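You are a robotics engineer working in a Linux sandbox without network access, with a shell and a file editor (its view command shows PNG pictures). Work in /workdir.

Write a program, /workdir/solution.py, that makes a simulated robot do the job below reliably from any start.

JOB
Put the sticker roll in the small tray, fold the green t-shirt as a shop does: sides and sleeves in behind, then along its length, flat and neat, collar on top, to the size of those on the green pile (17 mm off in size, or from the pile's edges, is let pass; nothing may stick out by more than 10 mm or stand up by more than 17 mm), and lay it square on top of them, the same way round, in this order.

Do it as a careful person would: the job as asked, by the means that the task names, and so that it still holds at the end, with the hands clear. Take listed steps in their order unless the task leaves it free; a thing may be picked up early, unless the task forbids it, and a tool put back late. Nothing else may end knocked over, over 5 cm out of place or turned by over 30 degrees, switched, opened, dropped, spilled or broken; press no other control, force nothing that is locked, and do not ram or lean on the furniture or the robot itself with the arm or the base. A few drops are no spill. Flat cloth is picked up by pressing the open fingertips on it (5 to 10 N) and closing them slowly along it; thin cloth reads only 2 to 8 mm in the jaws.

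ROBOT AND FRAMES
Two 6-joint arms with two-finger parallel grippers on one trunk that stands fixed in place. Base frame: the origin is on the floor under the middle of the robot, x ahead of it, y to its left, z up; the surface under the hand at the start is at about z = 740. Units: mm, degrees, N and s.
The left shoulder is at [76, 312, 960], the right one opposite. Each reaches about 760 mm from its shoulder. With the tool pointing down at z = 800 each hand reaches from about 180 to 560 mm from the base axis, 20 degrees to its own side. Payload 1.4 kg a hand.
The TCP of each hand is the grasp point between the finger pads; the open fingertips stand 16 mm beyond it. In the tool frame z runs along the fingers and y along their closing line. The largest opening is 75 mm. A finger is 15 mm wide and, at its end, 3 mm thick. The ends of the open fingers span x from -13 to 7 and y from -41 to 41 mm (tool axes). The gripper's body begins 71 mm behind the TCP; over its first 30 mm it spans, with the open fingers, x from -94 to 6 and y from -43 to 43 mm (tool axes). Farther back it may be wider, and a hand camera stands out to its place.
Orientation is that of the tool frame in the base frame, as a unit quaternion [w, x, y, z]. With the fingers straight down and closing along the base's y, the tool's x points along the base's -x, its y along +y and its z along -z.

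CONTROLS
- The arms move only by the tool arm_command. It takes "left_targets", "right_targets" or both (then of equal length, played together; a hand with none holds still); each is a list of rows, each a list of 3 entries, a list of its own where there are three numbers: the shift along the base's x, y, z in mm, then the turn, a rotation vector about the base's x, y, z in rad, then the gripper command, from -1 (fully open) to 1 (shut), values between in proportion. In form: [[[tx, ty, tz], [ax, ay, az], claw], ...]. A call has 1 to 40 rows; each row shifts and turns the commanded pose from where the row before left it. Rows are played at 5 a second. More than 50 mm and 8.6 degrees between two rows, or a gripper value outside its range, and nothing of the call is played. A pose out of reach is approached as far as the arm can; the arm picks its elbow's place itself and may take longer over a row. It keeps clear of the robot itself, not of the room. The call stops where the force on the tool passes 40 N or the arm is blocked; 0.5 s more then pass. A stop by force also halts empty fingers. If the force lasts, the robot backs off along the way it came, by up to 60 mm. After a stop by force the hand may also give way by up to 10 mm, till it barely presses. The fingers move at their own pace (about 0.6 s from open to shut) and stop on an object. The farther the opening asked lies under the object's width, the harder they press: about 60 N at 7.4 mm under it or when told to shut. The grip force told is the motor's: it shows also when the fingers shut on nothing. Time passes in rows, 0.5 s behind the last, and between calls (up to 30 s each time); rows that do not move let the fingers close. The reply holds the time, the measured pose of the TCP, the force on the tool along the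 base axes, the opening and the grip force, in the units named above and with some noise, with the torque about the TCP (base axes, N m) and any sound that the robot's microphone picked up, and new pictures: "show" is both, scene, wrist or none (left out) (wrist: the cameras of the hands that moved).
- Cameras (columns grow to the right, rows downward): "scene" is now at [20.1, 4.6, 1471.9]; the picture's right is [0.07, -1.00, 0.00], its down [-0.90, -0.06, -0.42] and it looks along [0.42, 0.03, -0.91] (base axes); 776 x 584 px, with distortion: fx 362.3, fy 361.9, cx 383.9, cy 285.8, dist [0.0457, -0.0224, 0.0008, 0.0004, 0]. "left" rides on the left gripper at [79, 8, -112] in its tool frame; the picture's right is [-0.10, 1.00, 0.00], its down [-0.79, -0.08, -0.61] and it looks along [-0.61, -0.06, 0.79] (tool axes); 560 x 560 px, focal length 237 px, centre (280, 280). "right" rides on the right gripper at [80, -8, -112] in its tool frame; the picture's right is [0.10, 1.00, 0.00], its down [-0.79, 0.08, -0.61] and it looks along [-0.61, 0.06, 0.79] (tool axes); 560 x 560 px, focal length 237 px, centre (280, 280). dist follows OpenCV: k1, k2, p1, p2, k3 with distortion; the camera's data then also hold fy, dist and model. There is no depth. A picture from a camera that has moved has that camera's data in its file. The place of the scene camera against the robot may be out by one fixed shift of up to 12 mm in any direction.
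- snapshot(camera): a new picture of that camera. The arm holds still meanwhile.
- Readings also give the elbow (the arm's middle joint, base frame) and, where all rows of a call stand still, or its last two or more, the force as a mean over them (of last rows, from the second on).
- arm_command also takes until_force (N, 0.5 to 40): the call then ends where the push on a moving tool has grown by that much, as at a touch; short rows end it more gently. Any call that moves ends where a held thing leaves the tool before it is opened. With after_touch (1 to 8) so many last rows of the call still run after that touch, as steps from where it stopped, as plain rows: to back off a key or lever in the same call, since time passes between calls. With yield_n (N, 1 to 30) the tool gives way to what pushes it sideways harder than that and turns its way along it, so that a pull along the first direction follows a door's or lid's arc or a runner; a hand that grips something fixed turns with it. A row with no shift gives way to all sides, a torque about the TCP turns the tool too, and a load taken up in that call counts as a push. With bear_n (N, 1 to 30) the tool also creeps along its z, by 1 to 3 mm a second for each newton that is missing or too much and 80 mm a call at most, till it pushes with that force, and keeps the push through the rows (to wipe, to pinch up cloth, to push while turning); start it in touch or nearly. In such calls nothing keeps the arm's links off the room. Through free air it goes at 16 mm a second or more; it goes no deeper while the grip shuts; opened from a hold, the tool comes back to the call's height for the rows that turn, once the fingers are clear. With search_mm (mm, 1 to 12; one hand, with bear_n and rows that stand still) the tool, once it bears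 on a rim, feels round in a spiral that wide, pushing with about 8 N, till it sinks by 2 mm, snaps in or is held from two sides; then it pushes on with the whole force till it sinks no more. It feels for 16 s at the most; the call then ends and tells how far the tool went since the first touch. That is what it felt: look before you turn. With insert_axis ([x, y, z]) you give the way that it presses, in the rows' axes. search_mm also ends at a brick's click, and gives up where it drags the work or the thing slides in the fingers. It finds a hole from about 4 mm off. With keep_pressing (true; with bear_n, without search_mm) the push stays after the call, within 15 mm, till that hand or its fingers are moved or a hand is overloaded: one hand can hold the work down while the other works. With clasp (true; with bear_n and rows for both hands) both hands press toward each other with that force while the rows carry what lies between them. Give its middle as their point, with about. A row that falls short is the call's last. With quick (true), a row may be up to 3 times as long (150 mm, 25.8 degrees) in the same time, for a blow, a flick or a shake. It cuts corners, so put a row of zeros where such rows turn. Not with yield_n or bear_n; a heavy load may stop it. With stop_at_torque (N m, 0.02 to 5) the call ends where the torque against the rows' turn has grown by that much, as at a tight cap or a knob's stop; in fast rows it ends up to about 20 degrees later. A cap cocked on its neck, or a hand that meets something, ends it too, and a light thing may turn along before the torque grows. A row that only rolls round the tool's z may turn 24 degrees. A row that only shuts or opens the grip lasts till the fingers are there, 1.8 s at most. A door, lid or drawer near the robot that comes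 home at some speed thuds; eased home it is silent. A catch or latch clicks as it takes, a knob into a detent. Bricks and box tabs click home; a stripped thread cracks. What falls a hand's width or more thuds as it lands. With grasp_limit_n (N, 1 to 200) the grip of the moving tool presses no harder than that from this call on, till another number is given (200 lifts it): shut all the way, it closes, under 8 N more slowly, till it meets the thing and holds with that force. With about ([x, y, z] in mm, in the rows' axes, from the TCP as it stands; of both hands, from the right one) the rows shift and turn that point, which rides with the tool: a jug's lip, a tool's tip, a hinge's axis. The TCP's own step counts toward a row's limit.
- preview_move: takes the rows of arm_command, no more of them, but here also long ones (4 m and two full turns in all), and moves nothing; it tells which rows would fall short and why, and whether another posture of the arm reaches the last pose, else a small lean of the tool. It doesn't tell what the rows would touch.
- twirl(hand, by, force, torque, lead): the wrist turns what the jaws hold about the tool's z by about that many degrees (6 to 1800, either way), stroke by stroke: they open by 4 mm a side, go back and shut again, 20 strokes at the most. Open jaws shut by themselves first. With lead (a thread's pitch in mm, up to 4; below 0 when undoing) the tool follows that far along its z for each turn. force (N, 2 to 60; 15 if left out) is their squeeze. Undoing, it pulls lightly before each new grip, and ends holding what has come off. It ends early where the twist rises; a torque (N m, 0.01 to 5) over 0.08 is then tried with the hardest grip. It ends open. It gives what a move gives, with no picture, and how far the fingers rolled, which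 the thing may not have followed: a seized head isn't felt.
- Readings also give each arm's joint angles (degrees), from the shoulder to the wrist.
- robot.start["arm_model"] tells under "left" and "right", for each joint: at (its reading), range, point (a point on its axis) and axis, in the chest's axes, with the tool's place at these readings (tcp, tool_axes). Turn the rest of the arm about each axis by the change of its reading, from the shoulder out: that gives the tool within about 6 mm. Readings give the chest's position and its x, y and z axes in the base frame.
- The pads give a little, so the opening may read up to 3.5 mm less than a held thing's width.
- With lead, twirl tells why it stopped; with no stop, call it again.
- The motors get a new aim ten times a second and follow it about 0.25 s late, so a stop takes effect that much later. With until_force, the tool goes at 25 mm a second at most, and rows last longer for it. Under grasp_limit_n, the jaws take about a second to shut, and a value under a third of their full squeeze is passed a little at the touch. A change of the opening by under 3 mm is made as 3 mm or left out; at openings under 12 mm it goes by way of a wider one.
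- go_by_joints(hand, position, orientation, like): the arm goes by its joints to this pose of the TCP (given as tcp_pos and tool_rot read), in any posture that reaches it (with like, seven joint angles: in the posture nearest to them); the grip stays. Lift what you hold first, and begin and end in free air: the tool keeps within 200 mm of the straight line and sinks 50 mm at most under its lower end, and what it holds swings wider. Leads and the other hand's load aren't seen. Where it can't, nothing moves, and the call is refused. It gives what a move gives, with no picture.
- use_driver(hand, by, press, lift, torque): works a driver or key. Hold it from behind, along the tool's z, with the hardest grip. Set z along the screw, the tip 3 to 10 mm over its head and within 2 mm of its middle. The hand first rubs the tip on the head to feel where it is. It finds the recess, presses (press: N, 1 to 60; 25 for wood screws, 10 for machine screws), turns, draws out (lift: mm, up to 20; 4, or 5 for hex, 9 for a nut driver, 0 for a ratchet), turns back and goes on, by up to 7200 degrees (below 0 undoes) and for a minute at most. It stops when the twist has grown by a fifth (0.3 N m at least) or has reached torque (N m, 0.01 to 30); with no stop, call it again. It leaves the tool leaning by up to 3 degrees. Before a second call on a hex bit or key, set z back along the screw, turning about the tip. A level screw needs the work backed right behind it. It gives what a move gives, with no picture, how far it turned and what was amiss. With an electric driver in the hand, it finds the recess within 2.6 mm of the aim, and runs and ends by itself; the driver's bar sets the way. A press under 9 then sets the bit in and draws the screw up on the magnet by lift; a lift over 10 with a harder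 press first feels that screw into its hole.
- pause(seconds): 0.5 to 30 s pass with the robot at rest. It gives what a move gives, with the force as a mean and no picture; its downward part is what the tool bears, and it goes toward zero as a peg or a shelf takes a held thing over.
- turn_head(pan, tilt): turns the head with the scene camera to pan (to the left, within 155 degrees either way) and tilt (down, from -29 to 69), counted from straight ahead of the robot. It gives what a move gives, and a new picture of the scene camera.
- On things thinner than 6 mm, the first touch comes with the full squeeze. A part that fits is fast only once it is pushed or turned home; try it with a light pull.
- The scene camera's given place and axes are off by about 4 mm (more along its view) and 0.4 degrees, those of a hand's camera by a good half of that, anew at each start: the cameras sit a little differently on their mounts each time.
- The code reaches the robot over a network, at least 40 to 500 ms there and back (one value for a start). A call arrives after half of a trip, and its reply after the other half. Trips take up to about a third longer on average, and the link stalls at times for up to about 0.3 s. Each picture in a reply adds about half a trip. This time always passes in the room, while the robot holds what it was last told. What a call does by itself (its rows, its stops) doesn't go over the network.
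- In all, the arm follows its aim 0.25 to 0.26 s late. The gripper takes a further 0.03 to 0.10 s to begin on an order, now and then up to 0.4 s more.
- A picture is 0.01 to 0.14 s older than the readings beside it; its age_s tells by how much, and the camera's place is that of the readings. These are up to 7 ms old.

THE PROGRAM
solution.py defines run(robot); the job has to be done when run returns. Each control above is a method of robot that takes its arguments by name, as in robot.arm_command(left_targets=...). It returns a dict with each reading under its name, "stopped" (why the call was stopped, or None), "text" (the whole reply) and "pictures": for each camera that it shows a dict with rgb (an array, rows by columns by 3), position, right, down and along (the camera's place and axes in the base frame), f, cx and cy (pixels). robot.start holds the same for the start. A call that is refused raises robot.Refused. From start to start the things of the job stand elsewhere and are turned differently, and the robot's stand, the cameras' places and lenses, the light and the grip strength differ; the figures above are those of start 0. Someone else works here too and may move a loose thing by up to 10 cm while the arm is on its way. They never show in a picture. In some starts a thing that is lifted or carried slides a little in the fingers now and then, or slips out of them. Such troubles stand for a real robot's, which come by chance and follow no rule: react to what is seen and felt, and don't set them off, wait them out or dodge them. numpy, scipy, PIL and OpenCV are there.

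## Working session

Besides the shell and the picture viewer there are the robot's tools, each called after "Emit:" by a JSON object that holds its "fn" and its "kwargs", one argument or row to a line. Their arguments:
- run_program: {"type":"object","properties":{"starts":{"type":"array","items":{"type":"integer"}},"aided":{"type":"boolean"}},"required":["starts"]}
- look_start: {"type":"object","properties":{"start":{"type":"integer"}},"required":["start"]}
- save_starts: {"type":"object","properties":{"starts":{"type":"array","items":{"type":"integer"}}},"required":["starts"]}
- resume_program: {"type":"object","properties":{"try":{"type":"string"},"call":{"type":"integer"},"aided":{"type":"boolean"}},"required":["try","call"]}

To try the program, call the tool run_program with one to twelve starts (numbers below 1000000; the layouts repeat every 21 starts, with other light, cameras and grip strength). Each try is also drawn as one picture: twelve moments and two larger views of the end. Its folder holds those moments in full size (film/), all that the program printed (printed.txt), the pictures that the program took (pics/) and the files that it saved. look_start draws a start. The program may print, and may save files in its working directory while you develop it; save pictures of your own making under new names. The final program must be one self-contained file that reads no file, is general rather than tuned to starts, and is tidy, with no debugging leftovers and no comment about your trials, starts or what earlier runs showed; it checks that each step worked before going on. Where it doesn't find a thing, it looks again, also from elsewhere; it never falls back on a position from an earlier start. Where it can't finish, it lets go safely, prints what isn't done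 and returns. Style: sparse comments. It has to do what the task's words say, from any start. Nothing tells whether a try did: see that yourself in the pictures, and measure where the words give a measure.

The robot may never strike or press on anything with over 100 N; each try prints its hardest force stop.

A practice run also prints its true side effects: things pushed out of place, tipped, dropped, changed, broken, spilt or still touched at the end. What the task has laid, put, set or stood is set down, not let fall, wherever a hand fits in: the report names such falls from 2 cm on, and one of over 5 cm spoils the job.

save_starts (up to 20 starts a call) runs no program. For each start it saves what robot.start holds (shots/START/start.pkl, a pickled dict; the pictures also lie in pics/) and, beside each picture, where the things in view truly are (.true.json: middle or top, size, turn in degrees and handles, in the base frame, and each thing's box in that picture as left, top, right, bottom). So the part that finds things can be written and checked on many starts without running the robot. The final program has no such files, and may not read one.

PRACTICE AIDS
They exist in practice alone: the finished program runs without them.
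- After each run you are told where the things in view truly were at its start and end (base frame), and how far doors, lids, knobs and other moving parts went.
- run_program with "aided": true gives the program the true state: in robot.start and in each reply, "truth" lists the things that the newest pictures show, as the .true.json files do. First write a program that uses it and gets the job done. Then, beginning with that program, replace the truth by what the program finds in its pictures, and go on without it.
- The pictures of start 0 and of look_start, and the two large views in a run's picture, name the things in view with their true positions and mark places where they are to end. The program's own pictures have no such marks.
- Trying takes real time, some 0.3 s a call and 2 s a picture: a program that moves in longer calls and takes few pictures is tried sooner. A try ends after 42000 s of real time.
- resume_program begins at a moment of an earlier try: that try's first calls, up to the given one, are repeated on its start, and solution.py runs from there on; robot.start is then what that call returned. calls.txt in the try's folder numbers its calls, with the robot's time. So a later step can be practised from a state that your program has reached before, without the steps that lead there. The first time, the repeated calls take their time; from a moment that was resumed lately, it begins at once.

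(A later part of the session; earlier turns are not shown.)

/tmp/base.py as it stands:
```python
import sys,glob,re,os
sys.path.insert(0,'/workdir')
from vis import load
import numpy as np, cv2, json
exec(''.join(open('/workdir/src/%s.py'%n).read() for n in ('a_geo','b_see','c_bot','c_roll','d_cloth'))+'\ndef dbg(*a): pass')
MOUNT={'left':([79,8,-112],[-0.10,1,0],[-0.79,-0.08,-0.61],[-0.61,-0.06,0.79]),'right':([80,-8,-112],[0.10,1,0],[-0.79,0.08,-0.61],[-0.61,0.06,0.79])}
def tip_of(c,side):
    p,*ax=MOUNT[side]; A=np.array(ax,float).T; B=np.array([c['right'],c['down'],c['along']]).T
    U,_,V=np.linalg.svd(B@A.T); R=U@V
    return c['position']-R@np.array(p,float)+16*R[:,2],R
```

View /tmp/a.png

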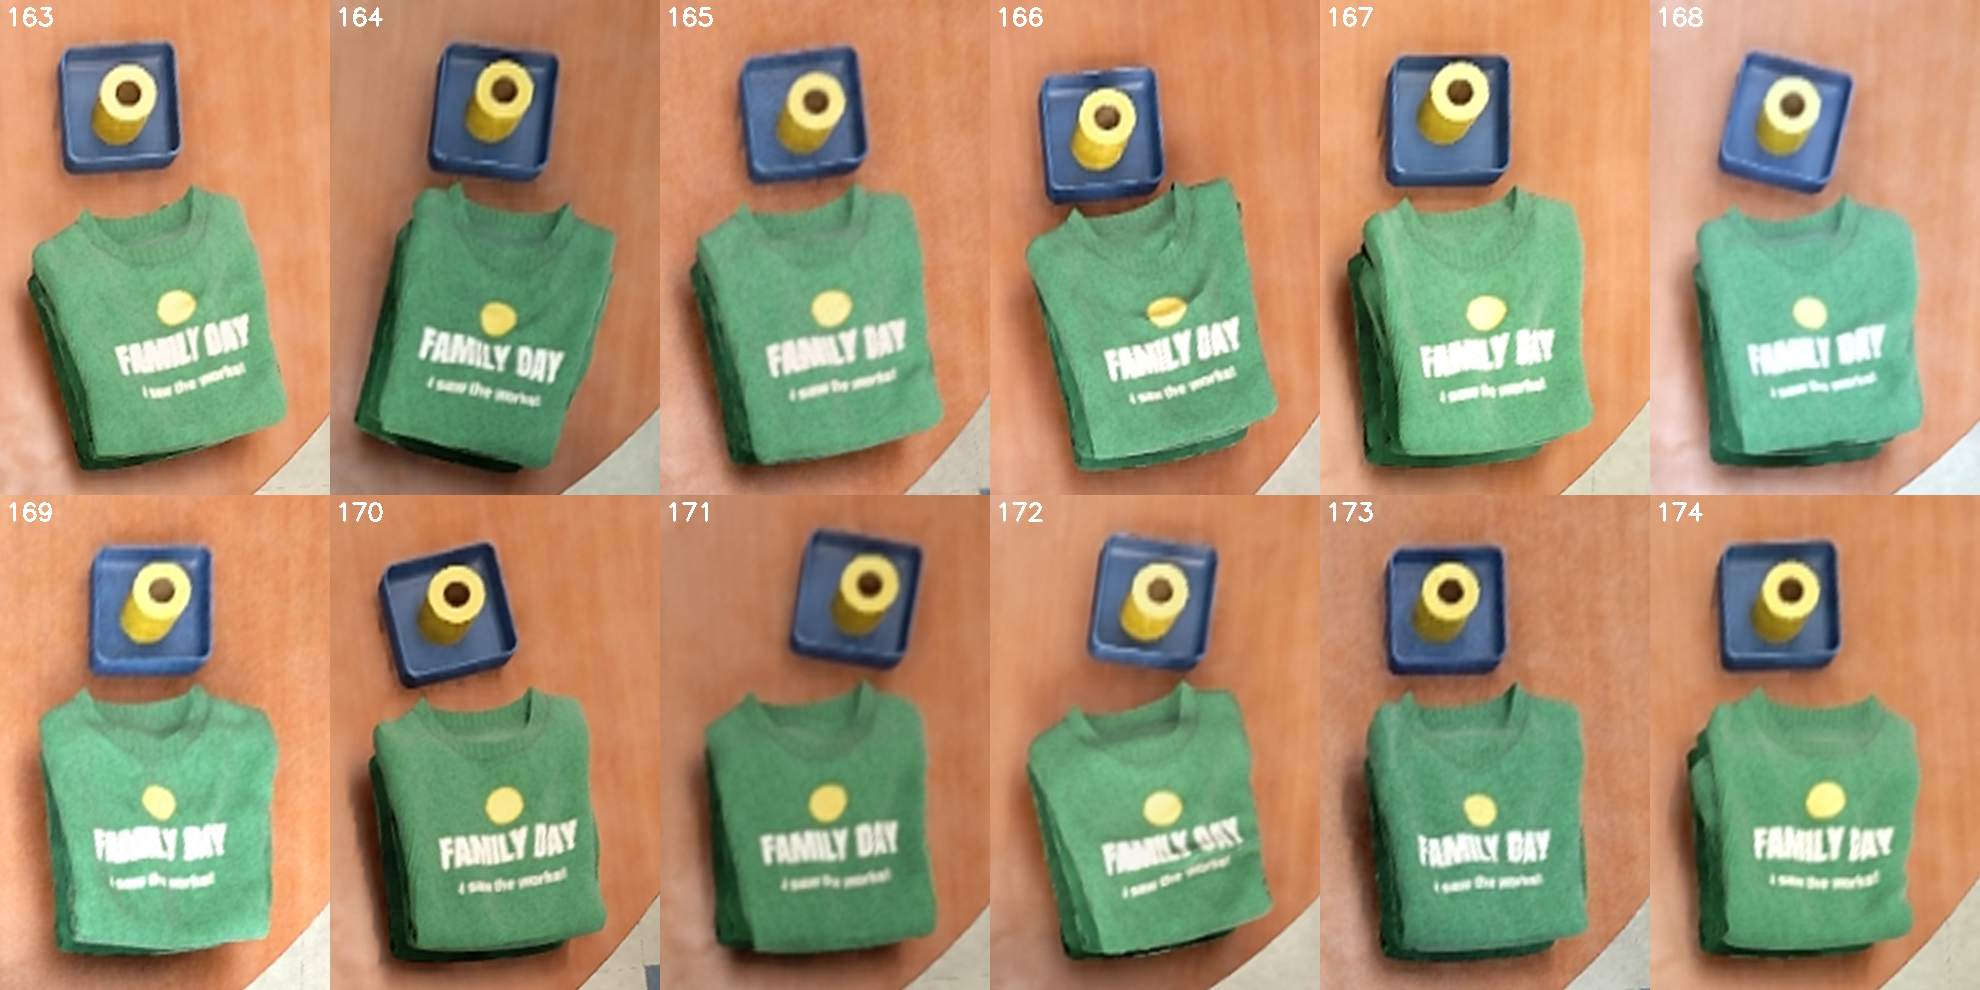

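View /workdir/runs/057_start166/film.png

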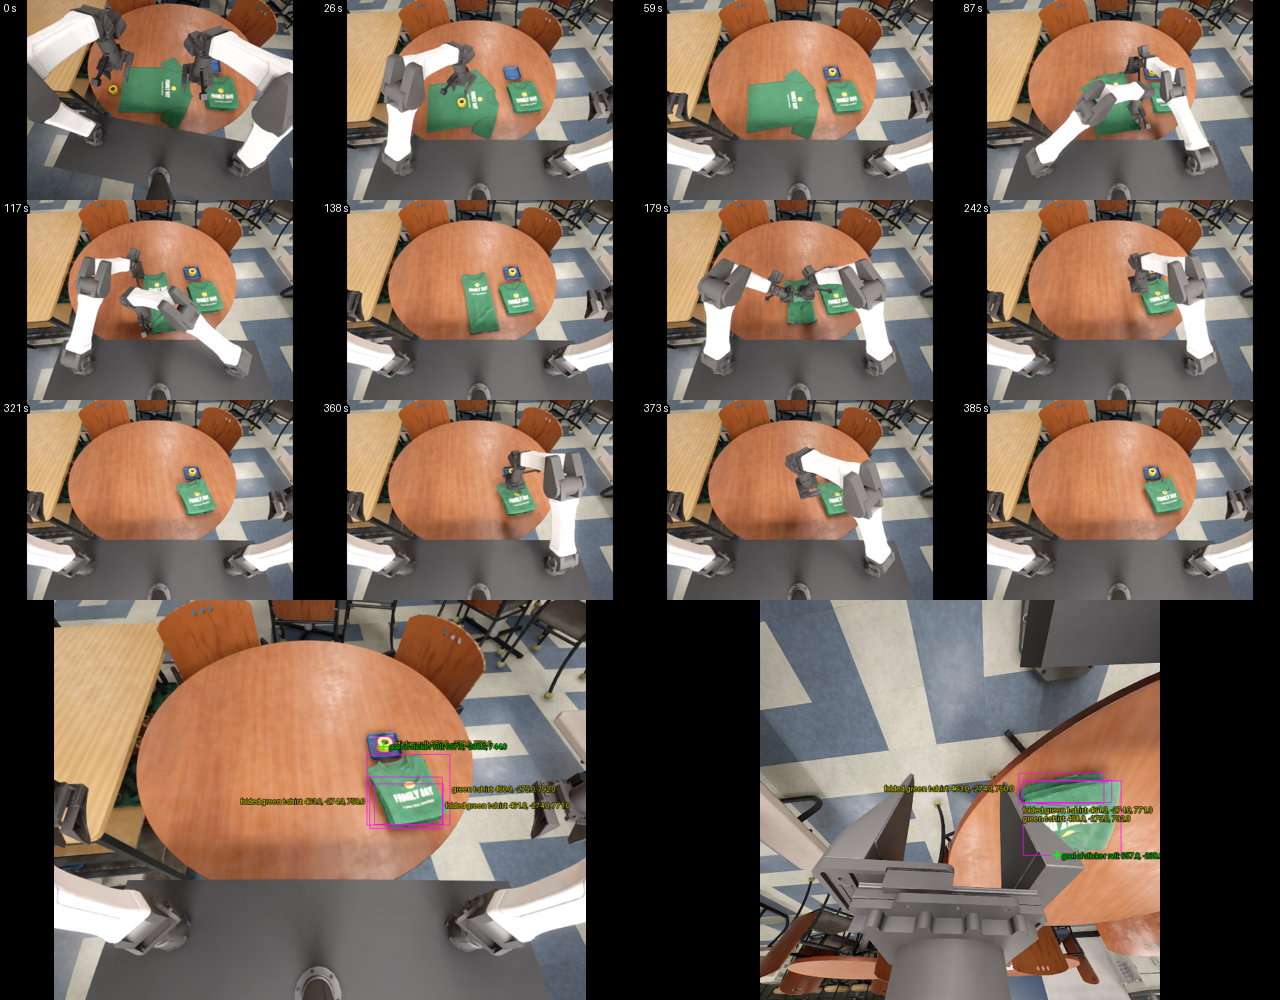

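View /workdir/runs/057_start169/film.png

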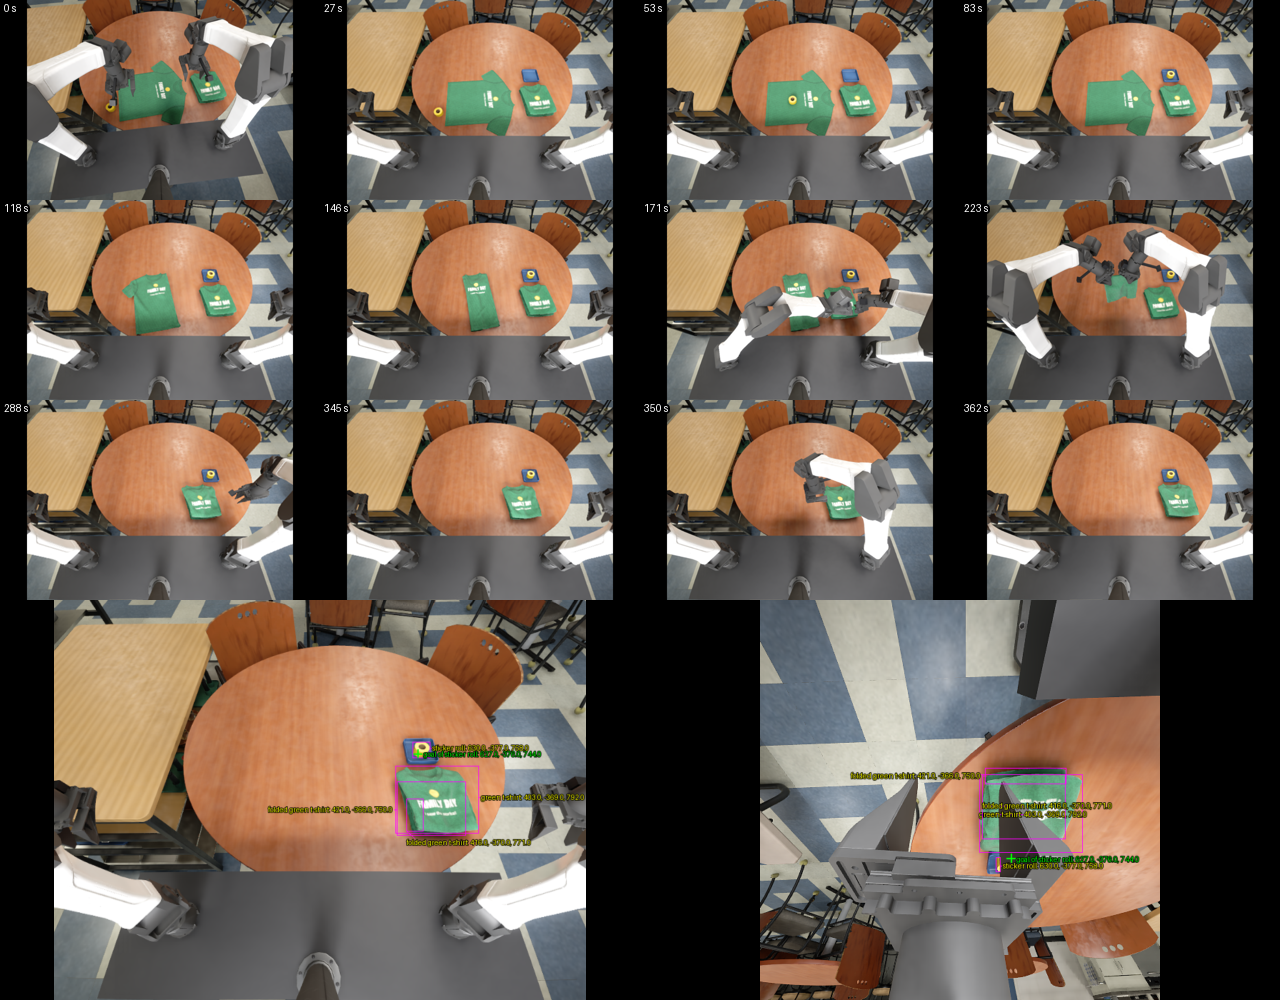

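```bash
cd /workdir && sed -n 1005,1430p solution.py
```

```text
        except Failed as e:
            print(f'Trying again: {e}.')
        arms.fingers([side], [70], grasp_limit_n=200)
        tip, R = arms.pose(side)
        arms.move({side: (tip + 70 * UP, R)}, step=25)
    raise Failed('the roll could not be brought into the tray')


# ---------------------------------------------------------------- the side folds

# Where the sides are pinched at hem and shoulder: the first from the shirt's middle, the second from the first fold.
FIRST_FOLD, SECOND_FOLD = (94, 96), (176, 191)
# The hands' way down with each side: inward of the fold line, height, roll.
FIRST_DOWN = (288, 255, 0), (250, 191, 6), (205, 138, 12), (130, 72, 25), (62, 28, 25), (15, 13, 25)
SECOND_DOWN = (148, 130, 15), (88, 80, 15), (38, 39, 15), (7, 13, 15)
PINCH_FORCE, PINCH_OPENING = 10.0, 40


def raised(poses, height):
    return {s: (p + height * UP, R) for s, (p, R) in poses.items()}


def own_side(side, mm):
    return vec(0, mm * np.sign(SHOULDER[side][1]), 0)


def gather_up(arms, poses, opening, gather=np.zeros(3), press=True):
    """Sets the open fingertips down, closes them and lifts a little; the finger toward `gather` keeps its place."""
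    sides = list(poses)
    arms.move(raised(poses, 12), level=True, opening=opening, step=20)
    above = {s: arms.pose(s) for s in sides}
    bent = {s: give(s, *above[s], PINCH_FORCE + 1 if press else 3) for s in sides}
    arms.nudge({s: at(poses[s][0], TABLE) - above[s][0] for s in sides}, [opening] * 2)
    arms.nudge({s: -bent[s] for s in sides}, [opening] * 3)
    for s in sides * press:
        arms.touched(s, TABLE + 1.5)
    options = dict(bear_n=PINCH_FORCE, insert_axis=[0, 0, -1]) if press else {}
    arms.nudge({s: gather * (opening / 2 - 2) + 0.01 * UP for s in sides}, [*np.linspace(opening, 12, 8)[1:], 0], **options)
    if arms.now['stopped']:
        bent = {s: 0 * bent[s] for s in sides}
    arms.nudge({s: bent[s] + np.r_[8 * gather + 22 * UP, 0, 0, 0] for s in sides}, [0] * 4)
    for s in sides * press:
        arms.recall(s)


def pinch(arms, poses, shirt, opening, least, gather=np.zeros(3), looks=(50, 24)):
    """Takes the cloth with both hands, steering by their cameras; `least` is the thickness of front and back."""
    if np.linalg.norm(poses['left'][0] - poses['right'][0]) < 250:
        arms.travel({s: (p + own_side(s, 110) + 140 * UP, R) for s, (p, R) in poses.items()}, opening=opening)
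    arms.travel(raised(poses, looks[0] + 25), opening=opening)
    for height in looks:
        arms.move(raised(poses, height), step=25, rest=1, level=True, show='both')
        if vacated(arms.scene(), shirt.mask, shirt.z):
            raise Missed('the shirt has been moved')
        for s in SIDES:
            arms.locate(s, lambda *view: fit_outline(*view, shirt.field, shirt.z, shirt.z > CLOTH))
            if shirt.z > CLOTH:
                arms.locate(s, lambda *view: shirt.print.fit(*view, 2.5))
    for attempt in range(3):
        gather_up(arms, poses, opening, gather)
        poses = {s: (tip + 7 * gather, R) for s, (tip, R) in poses.items() if arms.width(s) < least}
        if not poses or attempt == 2:
            break
        opening = min(opening + 8, 74)
        arms.fingers(list(poses), [opening])
    check_hold(arms, Missed)


def check_hold(arms, failure=Failed):
    for s in SIDES:
        if arms.width(s) < 1:
            raise failure(f'the {s} hand does not hold the cloth')


def fold_side(arms, shirt, sign, t_hem, t_top, goal=None):
    """Lifts the fold line till the side hangs free and lays it down with the side underneath.
    With a goal (the line's end at the hem, and its heading) the whole shirt is lifted and laid there."""
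    hem, top = SIDES[::-sign]
    places = {hem: shirt.point(24, t_hem), top: shirt.point(shirt.top_at(t_top) - 17, t_top)}
    u = unit(places[top] - places[hem])
    out = np.cross(UP, u) * sign
    poses = arms.fit(places, {hem: tool(heading(-u), -12), top: tool(heading(-u), 15 if goal else 25)}, level=True, spare=12)
    pinch(arms, poses, shirt, PINCH_OPENING, 2.0 if goal else 2.7, -out)
    middle = (places[hem] + places[top]) / 2
    reach = np.linalg.norm(places[top] - middle) + 4
    shift, turn = (goal[0] + way(goal[1]) * (reach + 24) - middle, wrap(goal[1] - heading(u))) if goal else (np.zeros(3), 0)

    def centre(inward, height, share=1.0):
        outward = spin(UP * np.radians(turn * share)) @ out
        return at(middle + shift * share - outward * (inward + PINCH_OPENING / 2 - 17), TABLE + height)

    def line(place, turned, roll=0.0):
        Q = spin(UP * np.radians(turn * turned))
        lean = spin(np.cross(UP, Q @ out) * np.radians(roll))
        return {hem: place - Q @ u * reach, top: place + Q @ u * reach}, {s: lean @ Q @ poses[s][1] for s in SIDES}

    if goal:
        a, b = centre(200, 345, 0), centre(295, 345)
        up = [line(centre(inward, height, 0), 0) for inward, height in ((70, 90), (115, 140), (160, 200))]
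        arms.carry(up + [line(a + (b - a) * f, f) for f in (0, 0.25, 0.5, 0.75, 1)], step=32, rest=2)
    else:
        up = [line(centre(inward, height), 1) for inward, height in ((65, 75), (105, 120), (150, 167), (190, 175))]
        arms.carry(up, step=25, rest=3)
    check_hold(arms)
    down = [line(centre(inward, height), 1, roll) for inward, height, roll in (FIRST_DOWN if goal else SECOND_DOWN)]
    arms.carry(down, step=20)
    arms.fingers(SIDES, [30] * 2)
    arms.move({s: (tip + 50 * unit(UP - R[:, 2]), R) for s in SIDES for tip, R in [arms.pose(s)]}, step=25)


def see_shirt(arms, along=None, z=CLOTH):
    def find(cam):
        layout = Layout(cam, z)
        return Shirt(layout, layout.nearest(vec(450, 50)), along)

    return arms.look(find)


def check_width(shirt, low, high):
    for s in (30, 120, 210):
        if not low < shirt.edge_at(s, 1) - shirt.edge_at(s, -1) < high or shirt.length < 390:
            raise Failed('a side of the shirt did not go under as it should')


def fold_first_side(arms):
    """Folds one side under and lays the shirt with its collar away from the robot; gives the shirt as it lay open."""
    shirt = see_shirt(arms)
    hem = vec(232, -35, CLOTH)
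    while hem[0] < 300 and sample(shirt.table, hem[None] + (11, 95, 0))[0] > -32:
        hem += (3, -4, 0)
    fold_side(arms, shirt, -1, -FIRST_FOLD[0], -FIRST_FOLD[1], (hem - 97 * way(98), 8))
    return shirt


def fold_second_side(arms):
    shirt = see_shirt(arms, way(8))
    check_width(shirt, 205, 295)
    fold_side(arms, shirt, 1, shirt.edge_at(40, -1) + SECOND_FOLD[0], shirt.edge_at(370, -1) + SECOND_FOLD[1])


# ---------------------------------------------------------------- the pile

# The last fold: its distance from the collar, the cloth within the jaws, half the hands' distance, their line's skew.
LAST_FOLD, TUFT, APART, SKEW = 237, 77, 46, 6.5
# The fingertips' ways against a side of the laid shirt: gap to the pile's side, height over its top.
PUSH = (26, -12), (-4, -12), (26, -12)
TUCK = (26, -12), (6, -10), (-4, 7), (-16, 8), (26, 8)


def see_pile(arms, near, z=PILE_TOP - 4):
    pile = arms.look(lambda cam: Stack(cam, near, z))
    keep_off(arms, pile)
    return pile


def push_pile(arms, pile, shift):
    """Slides the pile sideways with two fingertips at its lowest shirt."""
    across = pile.v * np.sign(shift @ pile.v)
    along = unit(shift)
    R = tool(heading(across), -14)
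    touch = at(pile.middle - along * (PILE_WIDTH / 2 + 5) / (along @ across), TABLE + 8)
    start = touch - 28 * across
    del arms.blocks['pile']
    arms.travel({'right': (start + 140 * UP, R)}, opening=75, rest=1, show='both')
    if vacated(arms.scene(), pile.mask, pile.middle[2]):
        raise Missed('the pile has been moved')
    if pile.middle[2] < PILE_TOP:
        arms.locate('right', lambda *view: pile.print.fit(*view, 2.5))
    arms.trace('right', [start + 40 * UP, start], R, step=25, level=True)
    arms.trace('right', [touch, touch + shift / 2, touch + shift], R, step=12, level=True)
    arms.trace('right', [start + shift, start + shift + 140 * UP], R, step=30)


def pile_shift(pile, strip):
    """The push that brings the pile within easy reach of the left hand and leaves it clear of the shirt."""
    along = way(heading(pile.v) + np.clip(wrap(heading(vec(400, -255, 0) - pile.middle) - heading(pile.v)), -16, 16))
    for far in range(0, 400, 5):
        middle = pile.middle + far * along
        corners = [middle + pile.v * PILE_WIDTH / 2 + pile.u * k * PILE_LENGTH / 2 for k in (-1, 1)]
        gap = min(-strip.half - strip.local(corner)[1] for corner in corners)
        if gap < 40 or np.linalg.norm((middle + 122 * pile.u + 48 * pile.v - SHOULDER['left'])[:2]) < 690:
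            break
    return far * along


class Hold:
    """Both hands' hold on the strip, from its two sides, along the line of the last fold."""

    def __init__(self, arms, strip):
        s = strip.length - LAST_FOLD
        edges = strip.edge_at(s, 1), strip.edge_at(s, -1)
        self.arms, self.v = arms, way(heading(strip.v) - SKEW)
        self.middle, self.half = strip.point(s, np.mean(edges), TABLE), (edges[0] - edges[1]) / 2
        self.outward = {'left': self.v, 'right': -self.v}
        self.taken = self.grips(APART, 3)

    def grips(self, apart, height):
        tips = {s: self.middle + self.outward[s] * apart + height * UP for s in SIDES}
        wanted = {s: tool(heading(self.outward[s]), lean) for s, lean in zip(SIDES, (44, 22))}
        return self.arms.fit(tips, wanted, level=True, firm=vec(5, 1, 5))

    def turn_to(self, pile):
        return wrap(heading(pile.v) - heading(self.v))

    def station(self, centre, turn=0.0, roll=0.0):
        Q = spin(UP * np.radians(turn)) @ spin(-self.v * np.radians(roll))
        return {s: centre + Q @ self.outward[s] * APART for s in SIDES}, {s: Q @ self.taken[s][1] for s in SIDES}

    def take(self, strip):
        """Pinches up a ridge, then twice grips it afresh at its foot, to catch all the layers and the sleeves."""
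        arms, rim = self.arms, self.half - 26
        pinch(arms, self.grips(rim, 3), strip, 60, 2.5, looks=(90, 45))
        for apart, opening in ((rim, 72), (APART, 52)):
            arms.move(self.grips(apart, 34), step=15, rest=1, level=True)
            arms.fingers(SIDES, [opening])
            gather_up(arms, self.grips(APART, 3), opening, press=False)
            check_hold(arms)
        self.taken = {s: arms.pose(s) for s in SIDES}

    def release(self, pile):
        """Opens with the lower fingers kept off the pile, and draws them out sideways."""
        arms, away = self.arms, {'left': pile.v, 'right': -pile.v}
        arms.fingers(SIDES, [28] * 2)
        arms.nudge({s: 9 * y * np.sign(y[2]) + 6 * UP for s in SIDES for y in [arms.pose(s)[1][:, 1]]}, [46] * 2)
        now = {s: arms.pose(s) for s in SIDES}
        arms.carry([({s: now[s][0] + out * away[s] + up * UP for s in SIDES}, {s: now[s][1] for s in SIDES})
                    for out, up in ((36, 2), (72, 4), (87, 70))], step=20)


def fold_end(pile):
    """Where the fingertips are when the shirt lies on the pile."""
    return at(pile.middle - pile.u * (118 - TUFT), PILE_TOP + 18)


def sight_pile(arms, hold, pile):
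    """Calibrates the empty hands on the pile's print, in the posture in which they will lay the shirt."""
    high, low = (hold.station(fold_end(pile) + height * UP, hold.turn_to(pile), roll)
                 for height, roll in ((110, 18), (45, 35)))
    arms.travel({s: (high[0][s] + own_side(s, 60) + 10 * UP, high[1][s]) for s in SIDES}, opening=70)
    for station in high, low:
        arms.carry([station], rest=1, show='both')
        if not vacated(arms.scene(), pile.mask, pile.middle[2]):
            for s in SIDES:
                arms.locate(s, lambda *view: pile.print.fit(*view, 1.5))
    arms.carry([high])
    arms.move({s: (high[0][s] + own_side(s, 90) + 10 * UP, arms.pose(s)[1]) for s in SIDES})


def lay_on_pile(arms, hold, pile, shirt):
    """Lifts the strip by its middle and lays both halves on the pile, the collar's on top, again till it lies square."""
    hang = LAST_FOLD - TUFT - 4
    high = at(hold.middle, PILE_TOP + hang + 12)
    arms.carry([hold.station(p) for p in (hold.middle + 60 * UP, hold.middle + 140 * UP, high)], step=24, show='scene')
    check_hold(arms)
    if vacated(arms.scene(), pile.mask, pile.middle[2]):
        pile = Stack(arms.scene(), pile.middle)
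        keep_off(arms, pile)
    far, turn = at(pile.middle + 124 * pile.u, high[2]), hold.turn_to(pile)
    across = [hold.station(high + (far - high) * f, turn * f, 32 * f) for f in (0.25, 0.5, 0.75, 1)]
    arms.carry(across, step=22, turn=6, rest=3)
    touch, swing, forward = far - 24 * UP, 0.0, 0.0

    def lay(f, higher=0.0):
        tips, wanted = hold.station(touch + (fold_end(pile) - touch) * f + forward * pile.u + higher * UP, turn, 32 + 13 * f)
        Q, pivot = spin(UP * swing), pile.middle - 130 * pile.u
        return {s: pivot + Q @ (p - pivot) for s, p in tips.items()}, {s: Q @ R for s, R in wanted.items()}

    for attempt, slack in enumerate((5, 7, 9, 100)):
        arms.carry([lay(f) for f in (0, 0.15, 0.3, 0.5, 0.7, 0.85, 1)], step=20, show='scene')
        cam = arms.scene()
        right, left = sides_on(cam, pile)
        ahead, aside = collar_on(cam, pile, shirt) - PILE_LENGTH / 2 - 1, (right + left) / 2 + 3
        if abs(aside) < max(slack, min((left - right - 170) / 2, 10)) and -slack < ahead < 20 + slack:
            break
        check_hold(arms)
        arms.carry([lay(f) for f in (0.85, 0.7, 0.5, 0.3, 0.15, 0)] + [lay(0, 30)], step=24)
        swing -= 0.8 * aside / 220
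        forward += 6 - ahead
        arms.carry([lay(0, 30)], step=15, rest=2)
    if ahead > 3:
        forward -= ahead
        arms.carry([lay(1)], step=10)
    hold.release(pile)
    return pile


def see_strip(arms):
    strip = see_shirt(arms, way(8), CLOTH + 5)
    check_width(strip, 135, 225)
    return strip


def fetch_pile(arms, near):
    """Slides the pile to where both hands reach it; gives its new place and how far it went."""
    strip, pile = see_strip(arms), see_pile(arms, near)
    shift = pile_shift(pile, strip)
    if np.linalg.norm(shift) <= 12:
        return pile.middle, np.zeros(3)
    push_pile(arms, pile, shift)
    place = see_pile(arms, pile.middle + shift).middle
    if np.linalg.norm(place - pile.middle - shift) > 60:
        raise Failed('the pile did not slide as it should')
    return place, place - pile.middle


def fold_onto_pile(arms, near, shirt):
    strip, pile = see_strip(arms), see_pile(arms, near)
    hold = Hold(arms, strip)
    sight_pile(arms, hold, pile)
    hold.take(strip)
    return lay_on_pile(arms, hold, pile, shirt)


def pat_down(arms, pile, rows, places):
    R = tool(heading(-pile.v))
    spots = [at(pile.middle + s * pile.u + t * pile.v, PILE_TOP) for t in rows for s in places]
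    arms.park(['left'])
    arms.travel({'right': (spots[0] + 110 * UP, R)}, opening=60)
    for spot in spots:
        arms.trace('right', [spot + 45 * UP, spot + 6 * UP], R, step=25, level=True)
        bent = give('right', *arms.pose('right'), 8)
        arms.nudge({'right': -bent}, [60] * 3)
        arms.nudge({'right': bent + np.r_[42 * UP, 0, 0, 0]}, [60] * 3)
    arms.trace('right', [spots[-1] + 110 * UP], R)


def square_up(arms, pile, stroke, places):
    """Pushes the shirt's sides flush with those of the pile."""
    for sign, deeper in ((-1, 5), (1, 0)):
        R = tool(heading(-sign * pile.v), 8)

        def beside(s, gap, height):
            return at(pile.middle + s * pile.u + sign * (PILE_WIDTH / 2 + 7 + gap - deeper) * pile.v, PILE_TOP + height)

        arms.travel({'right': (beside(places[0], 42, 100), R)}, opening=24)
        arms.trace('right', [beside(places[0], 42, 25), beside(places[0], 42, -12)], R, step=25, level=True)
        for s in places:
            arms.trace('right', [beside(s, *point) for point in stroke], R, step=10, level=True)
        arms.trace('right', [beside(places[-1], 32, 100)], R, step=25)


def overhang(cam, pile):
    """How far the shirt reaches beyond the pile's edges: at the fold, the collar, the right and the left."""
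    s, t = pile.local(outline(Stack(cam, pile.middle, PILE_TOP + 12).mask))
    reach = vec(-s.min(), s.max(), -t.min(), max(t.max(), hem_on(cam, pile)))
    # The outline takes in some of the rounded edges that face the camera.
    rounding = vec(10, -6, 5, 0)
    return reach - vec(PILE_LENGTH, PILE_LENGTH, PILE_WIDTH, PILE_WIDTH) / 2 - rounding


def neaten(arms, pile):
    """Flattens and squares the shirt; gives the most by which its size or an edge then differs from the pile's."""
    arms.park()
    pat_down(arms, pile, (70, -70), (-65, -35, 45))
    for stroke, pushes, pats in (PUSH, (-85, 26, 70), (-65, 45)), (TUCK, (26, 70), (45,)):
        square_up(arms, pile, stroke, pushes)
        pat_down(arms, pile, (25, -25), pats)
        beyond = arms.look(lambda cam: overhang(cam, pile))
        if beyond[2:].sum() < TOLERANCE - 2 and beyond[2:].max() < TOLERANCE - 4:
            break
    return np.abs(np.r_[beyond, beyond[::2] + beyond[1::2]]).max()


def push_back(arms, near, home):
    """Slides the pile, with the shirt on it, back to where it stood."""
    for attempt in range(4):
        pile = see_pile(arms, near, PILE_TOP + 12)
        s, t = pile.local(home)
        if abs(t) < 18 or attempt == 3:
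            break
        shift = t * pile.v + np.clip(s, -abs(t) / 2, abs(t) / 2) * pile.u
        push_pile(arms, pile, shift)
        near = pile.middle + shift
    if np.hypot(s, t) > 45:
        raise Failed('the pile is not back in its place')


# ---------------------------------------------------------------- the job

def persist(step, arms, *args):
    for _ in range(3):
        try:
            return step(arms, *args)
        except Missed as e:
            print(f'Trying again: {e}.')
            arms.set_down()
    return step(arms, *args)


def check_roll(arms, tray):
    def find(cam):
        seen = find_tray(cam, tray)
        if not in_tray(find_roll(cam, tray), tray if seen is None else seen):
            raise Failed('the roll does not show in the tray')

    arms.look(find)


def run(robot):
    arms = Arms(robot)
    to_do = ['putting the roll in the tray', 'folding the sides in', 'folding the shirt onto the pile', 'smoothing it',
             'leaving the pile in its place', 'the last check']
    try:
        scene = stow_roll(arms)
        to_do.pop(0)
        shirt = persist(fold_first_side, arms)
        persist(fold_second_side, arms)
        to_do.pop(0)
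        near, pushed = persist(fetch_pile, arms, scene.pile.middle)
        pile = persist(fold_onto_pile, arms, near, shirt)
        to_do.pop(0)
        off = neaten(arms, pile)
        to_do.pop(0)
        persist(push_back, arms, pile.middle, pile.middle - pushed)
        to_do.pop(0)
        check_roll(arms, scene.tray)
        if off <= TOLERANCE:
            print('Done.')
        else:
            print(f'Not done in full: the shirt lies on the pile, but seems {off:.0f} mm off its size or edges.')
    except Exception as e:
        print(f'Stopped: {e}. Not done: {", ".join(to_do)}.')
        try:
            arms.set_down()
        except (Failed, robot.Refused) as trouble:
            print(f'Could not draw the hands back: {trouble}.')
```

```bash
cd /workdir && cat /tmp/stages.py; ls runs/057_start166/pics/*_scene.png | tail -14; ls runs/057_start169/pics/*_scene.png | tail -14; cat /tmp/wstat.py
```

```text
exec(open('/tmp/base.py').read())
def stages(d):
    F=sorted(glob.glob(d+'/pics/*scene.png')); N=[int(os.path.basename(f)[:3]) for f in F]
    k=int(np.argmax(np.diff(N)))
    j=k
    while N[j]-N[j-1]<10: j-=1
    # j: hang picture; j+1..k lays; k+1 overhang
    i=j-5
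    return dict(start=F[2],strip=F[i-1],pile=F[i],hang=F[j],lays=F[j+1:k+1],neat=F[k+1],end=F[-1],F=F,N=N)
if __name__=='__main__':
    cols=[]
    for a in sys.argv[1:]:
        r,k=a.split(':'); d='/workdir/runs/%s_start%s'%(r,k); S=stages(d)
        pile=Stack(load(S['pile']),vec(410,-270,0))
        L=Layout(load(S['strip']),CLOTH+5); strip=Shirt(L,L.nearest(vec(450,50)),way(8))
        def view(f,o,u,z,s0,s1):
            s,t=np.mgrid[s1:s0:-1,150:-150:-1]; cam=load(f)
            uv=project(cam,at(o,z)+s[...,None]*u+t[...,None]*np.cross(UP,u))
            return np.ascontiguousarray(cv2.remap(np.ascontiguousarray(cam['rgb']),uv[...,0],uv[...,1],cv2.INTER_CUBIC)[...,::-1])
        ims=[view(S['strip'],strip.origin,strip.u,CLOTH+5,-20,470)]
        for f in (S['lays'][0],S['lays'][-1],S['neat']):
            v=view(f,pile.middle,pile.u,794,-150,150); cv2.rectangle(v,(55,35),(245,265),(0,0,255),1); ims.append(v)
        cv2.putText(ims[0],k+' n%d'%len(S['lays']),(5,20),0,0.7,(255,255,255),2)
        print(k,[int(strip.edge_at(s,1)-strip.edge_at(s,-1)) for s in (30,120,210,300,380)],round(strip.length),'pile',pile.middle.round(),round(heading(pile.u)),'strip',round(heading(strip.u)),[np.round(sides_on(load(f),pile)) for f in S['lays']])
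        cols.append(np.vstack(ims))
    cv2.imwrite('/tmp/a.png',np.hstack(cols))
runs/057_start166/pics/134_scene.png
runs/057_start166/pics/138_scene.png
runs/057_start166/pics/140_scene.png
runs/057_start166/pics/150_scene.png
runs/057_start166/pics/152_scene.png
runs/057_start166/pics/181_scene.png
runs/057_start166/pics/185_scene.png
runs/057_start166/pics/191_scene.png
runs/057_start166/pics/283_scene.png
runs/057_start166/pics/320_scene.png
runs/057_start166/pics/321_scene.png
runs/057_start166/pics/323_scene.png
runs/057_start166/pics/332_scene.png
runs/057_start166/pics/333_scene.png
runs/057_start169/pics/158_scene.png
runs/057_start169/pics/159_scene.png
runs/057_start169/pics/163_scene.png
runs/057_start169/pics/165_scene.png
runs/057_start169/pics/175_scene.png
runs/057_start169/pics/177_scene.png
runs/057_start169/pics/206_scene.png
runs/057_start169/pics/210_scene.png
runs/057_start169/pics/216_scene.png
runs/057_start169/pics/307_scene.png
runs/057_start169/pics/308_scene.png
runs/057_start169/pics/310_scene.png
runs/057_start169/pics/319_scene.png
runs/057_start169/pics/320_scene.png
__name__='x'
exec(open('/tmp/stages.py').read())
import pickle
from multiprocessing import Pool
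def one(d):
    try:
        S=stages(d)
        pile=Stack(load(S['pile']),vec(410,-270,0))
        L=Layout(load(S['strip']),CLOTH+5); strip=Shirt(L,L.nearest(vec(450,50)),way(8))
        top=Stack(load(S['neat']),pile.middle,794)
        s,t=pile.local(outline(top.mask))
        b=vec(-s.min(), s.max(), -t.min(), t.max()) - vec(PILE_LENGTH, PILE_LENGTH, PILE_WIDTH, PILE_WIDTH) / 2 - vec(10,-6,5,0)
        ws=[int(np.ptp(t[np.abs(s-k)<4])-5) for k in (-95,-40,20,75)]
        one=''
        for f in S['F'][4:14]:
            try:
                L=Layout(load(f)); sh=Shirt(L,L.nearest(vec(450,50)),way(8))
                w=[int(sh.edge_at(s,1)-sh.edge_at(s,-1)) for s in (30,120,210)]
                if 205<min(w) and max(w)<295 and sh.length>390:
                    one=(w,int(sh.local(sh.spot)[1]-sh.edge_at(330,-1)),round(heading(sh.u))); break
            except Exception: pass
        sp=strip.local(strip.spot)[1]
        return '%s one %s strip %s spot %d/%d lay %s end %s b %s dL %d dW %d'%(d[-12:].replace('start',''),one,[int(strip.edge_at(s,1)-strip.edge_at(s,-1)) for s in (30,120,210,300,380)],sp-strip.edge_at(330,-1),strip.edge_at(330,1)-sp,[int(np.ptp(sides_on(load(f),pile))) for f in S['lays']],ws,b.round().astype(int).tolist(),b[:2].sum(),b[2:].sum())
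    except Exception as e: return d+' '+repr(e)
D=[d for r in sys.argv[1:] for d in sorted(glob.glob('/workdir/runs/%s_start*'%r))]
for d in D: print(one(d),flush=True)
```

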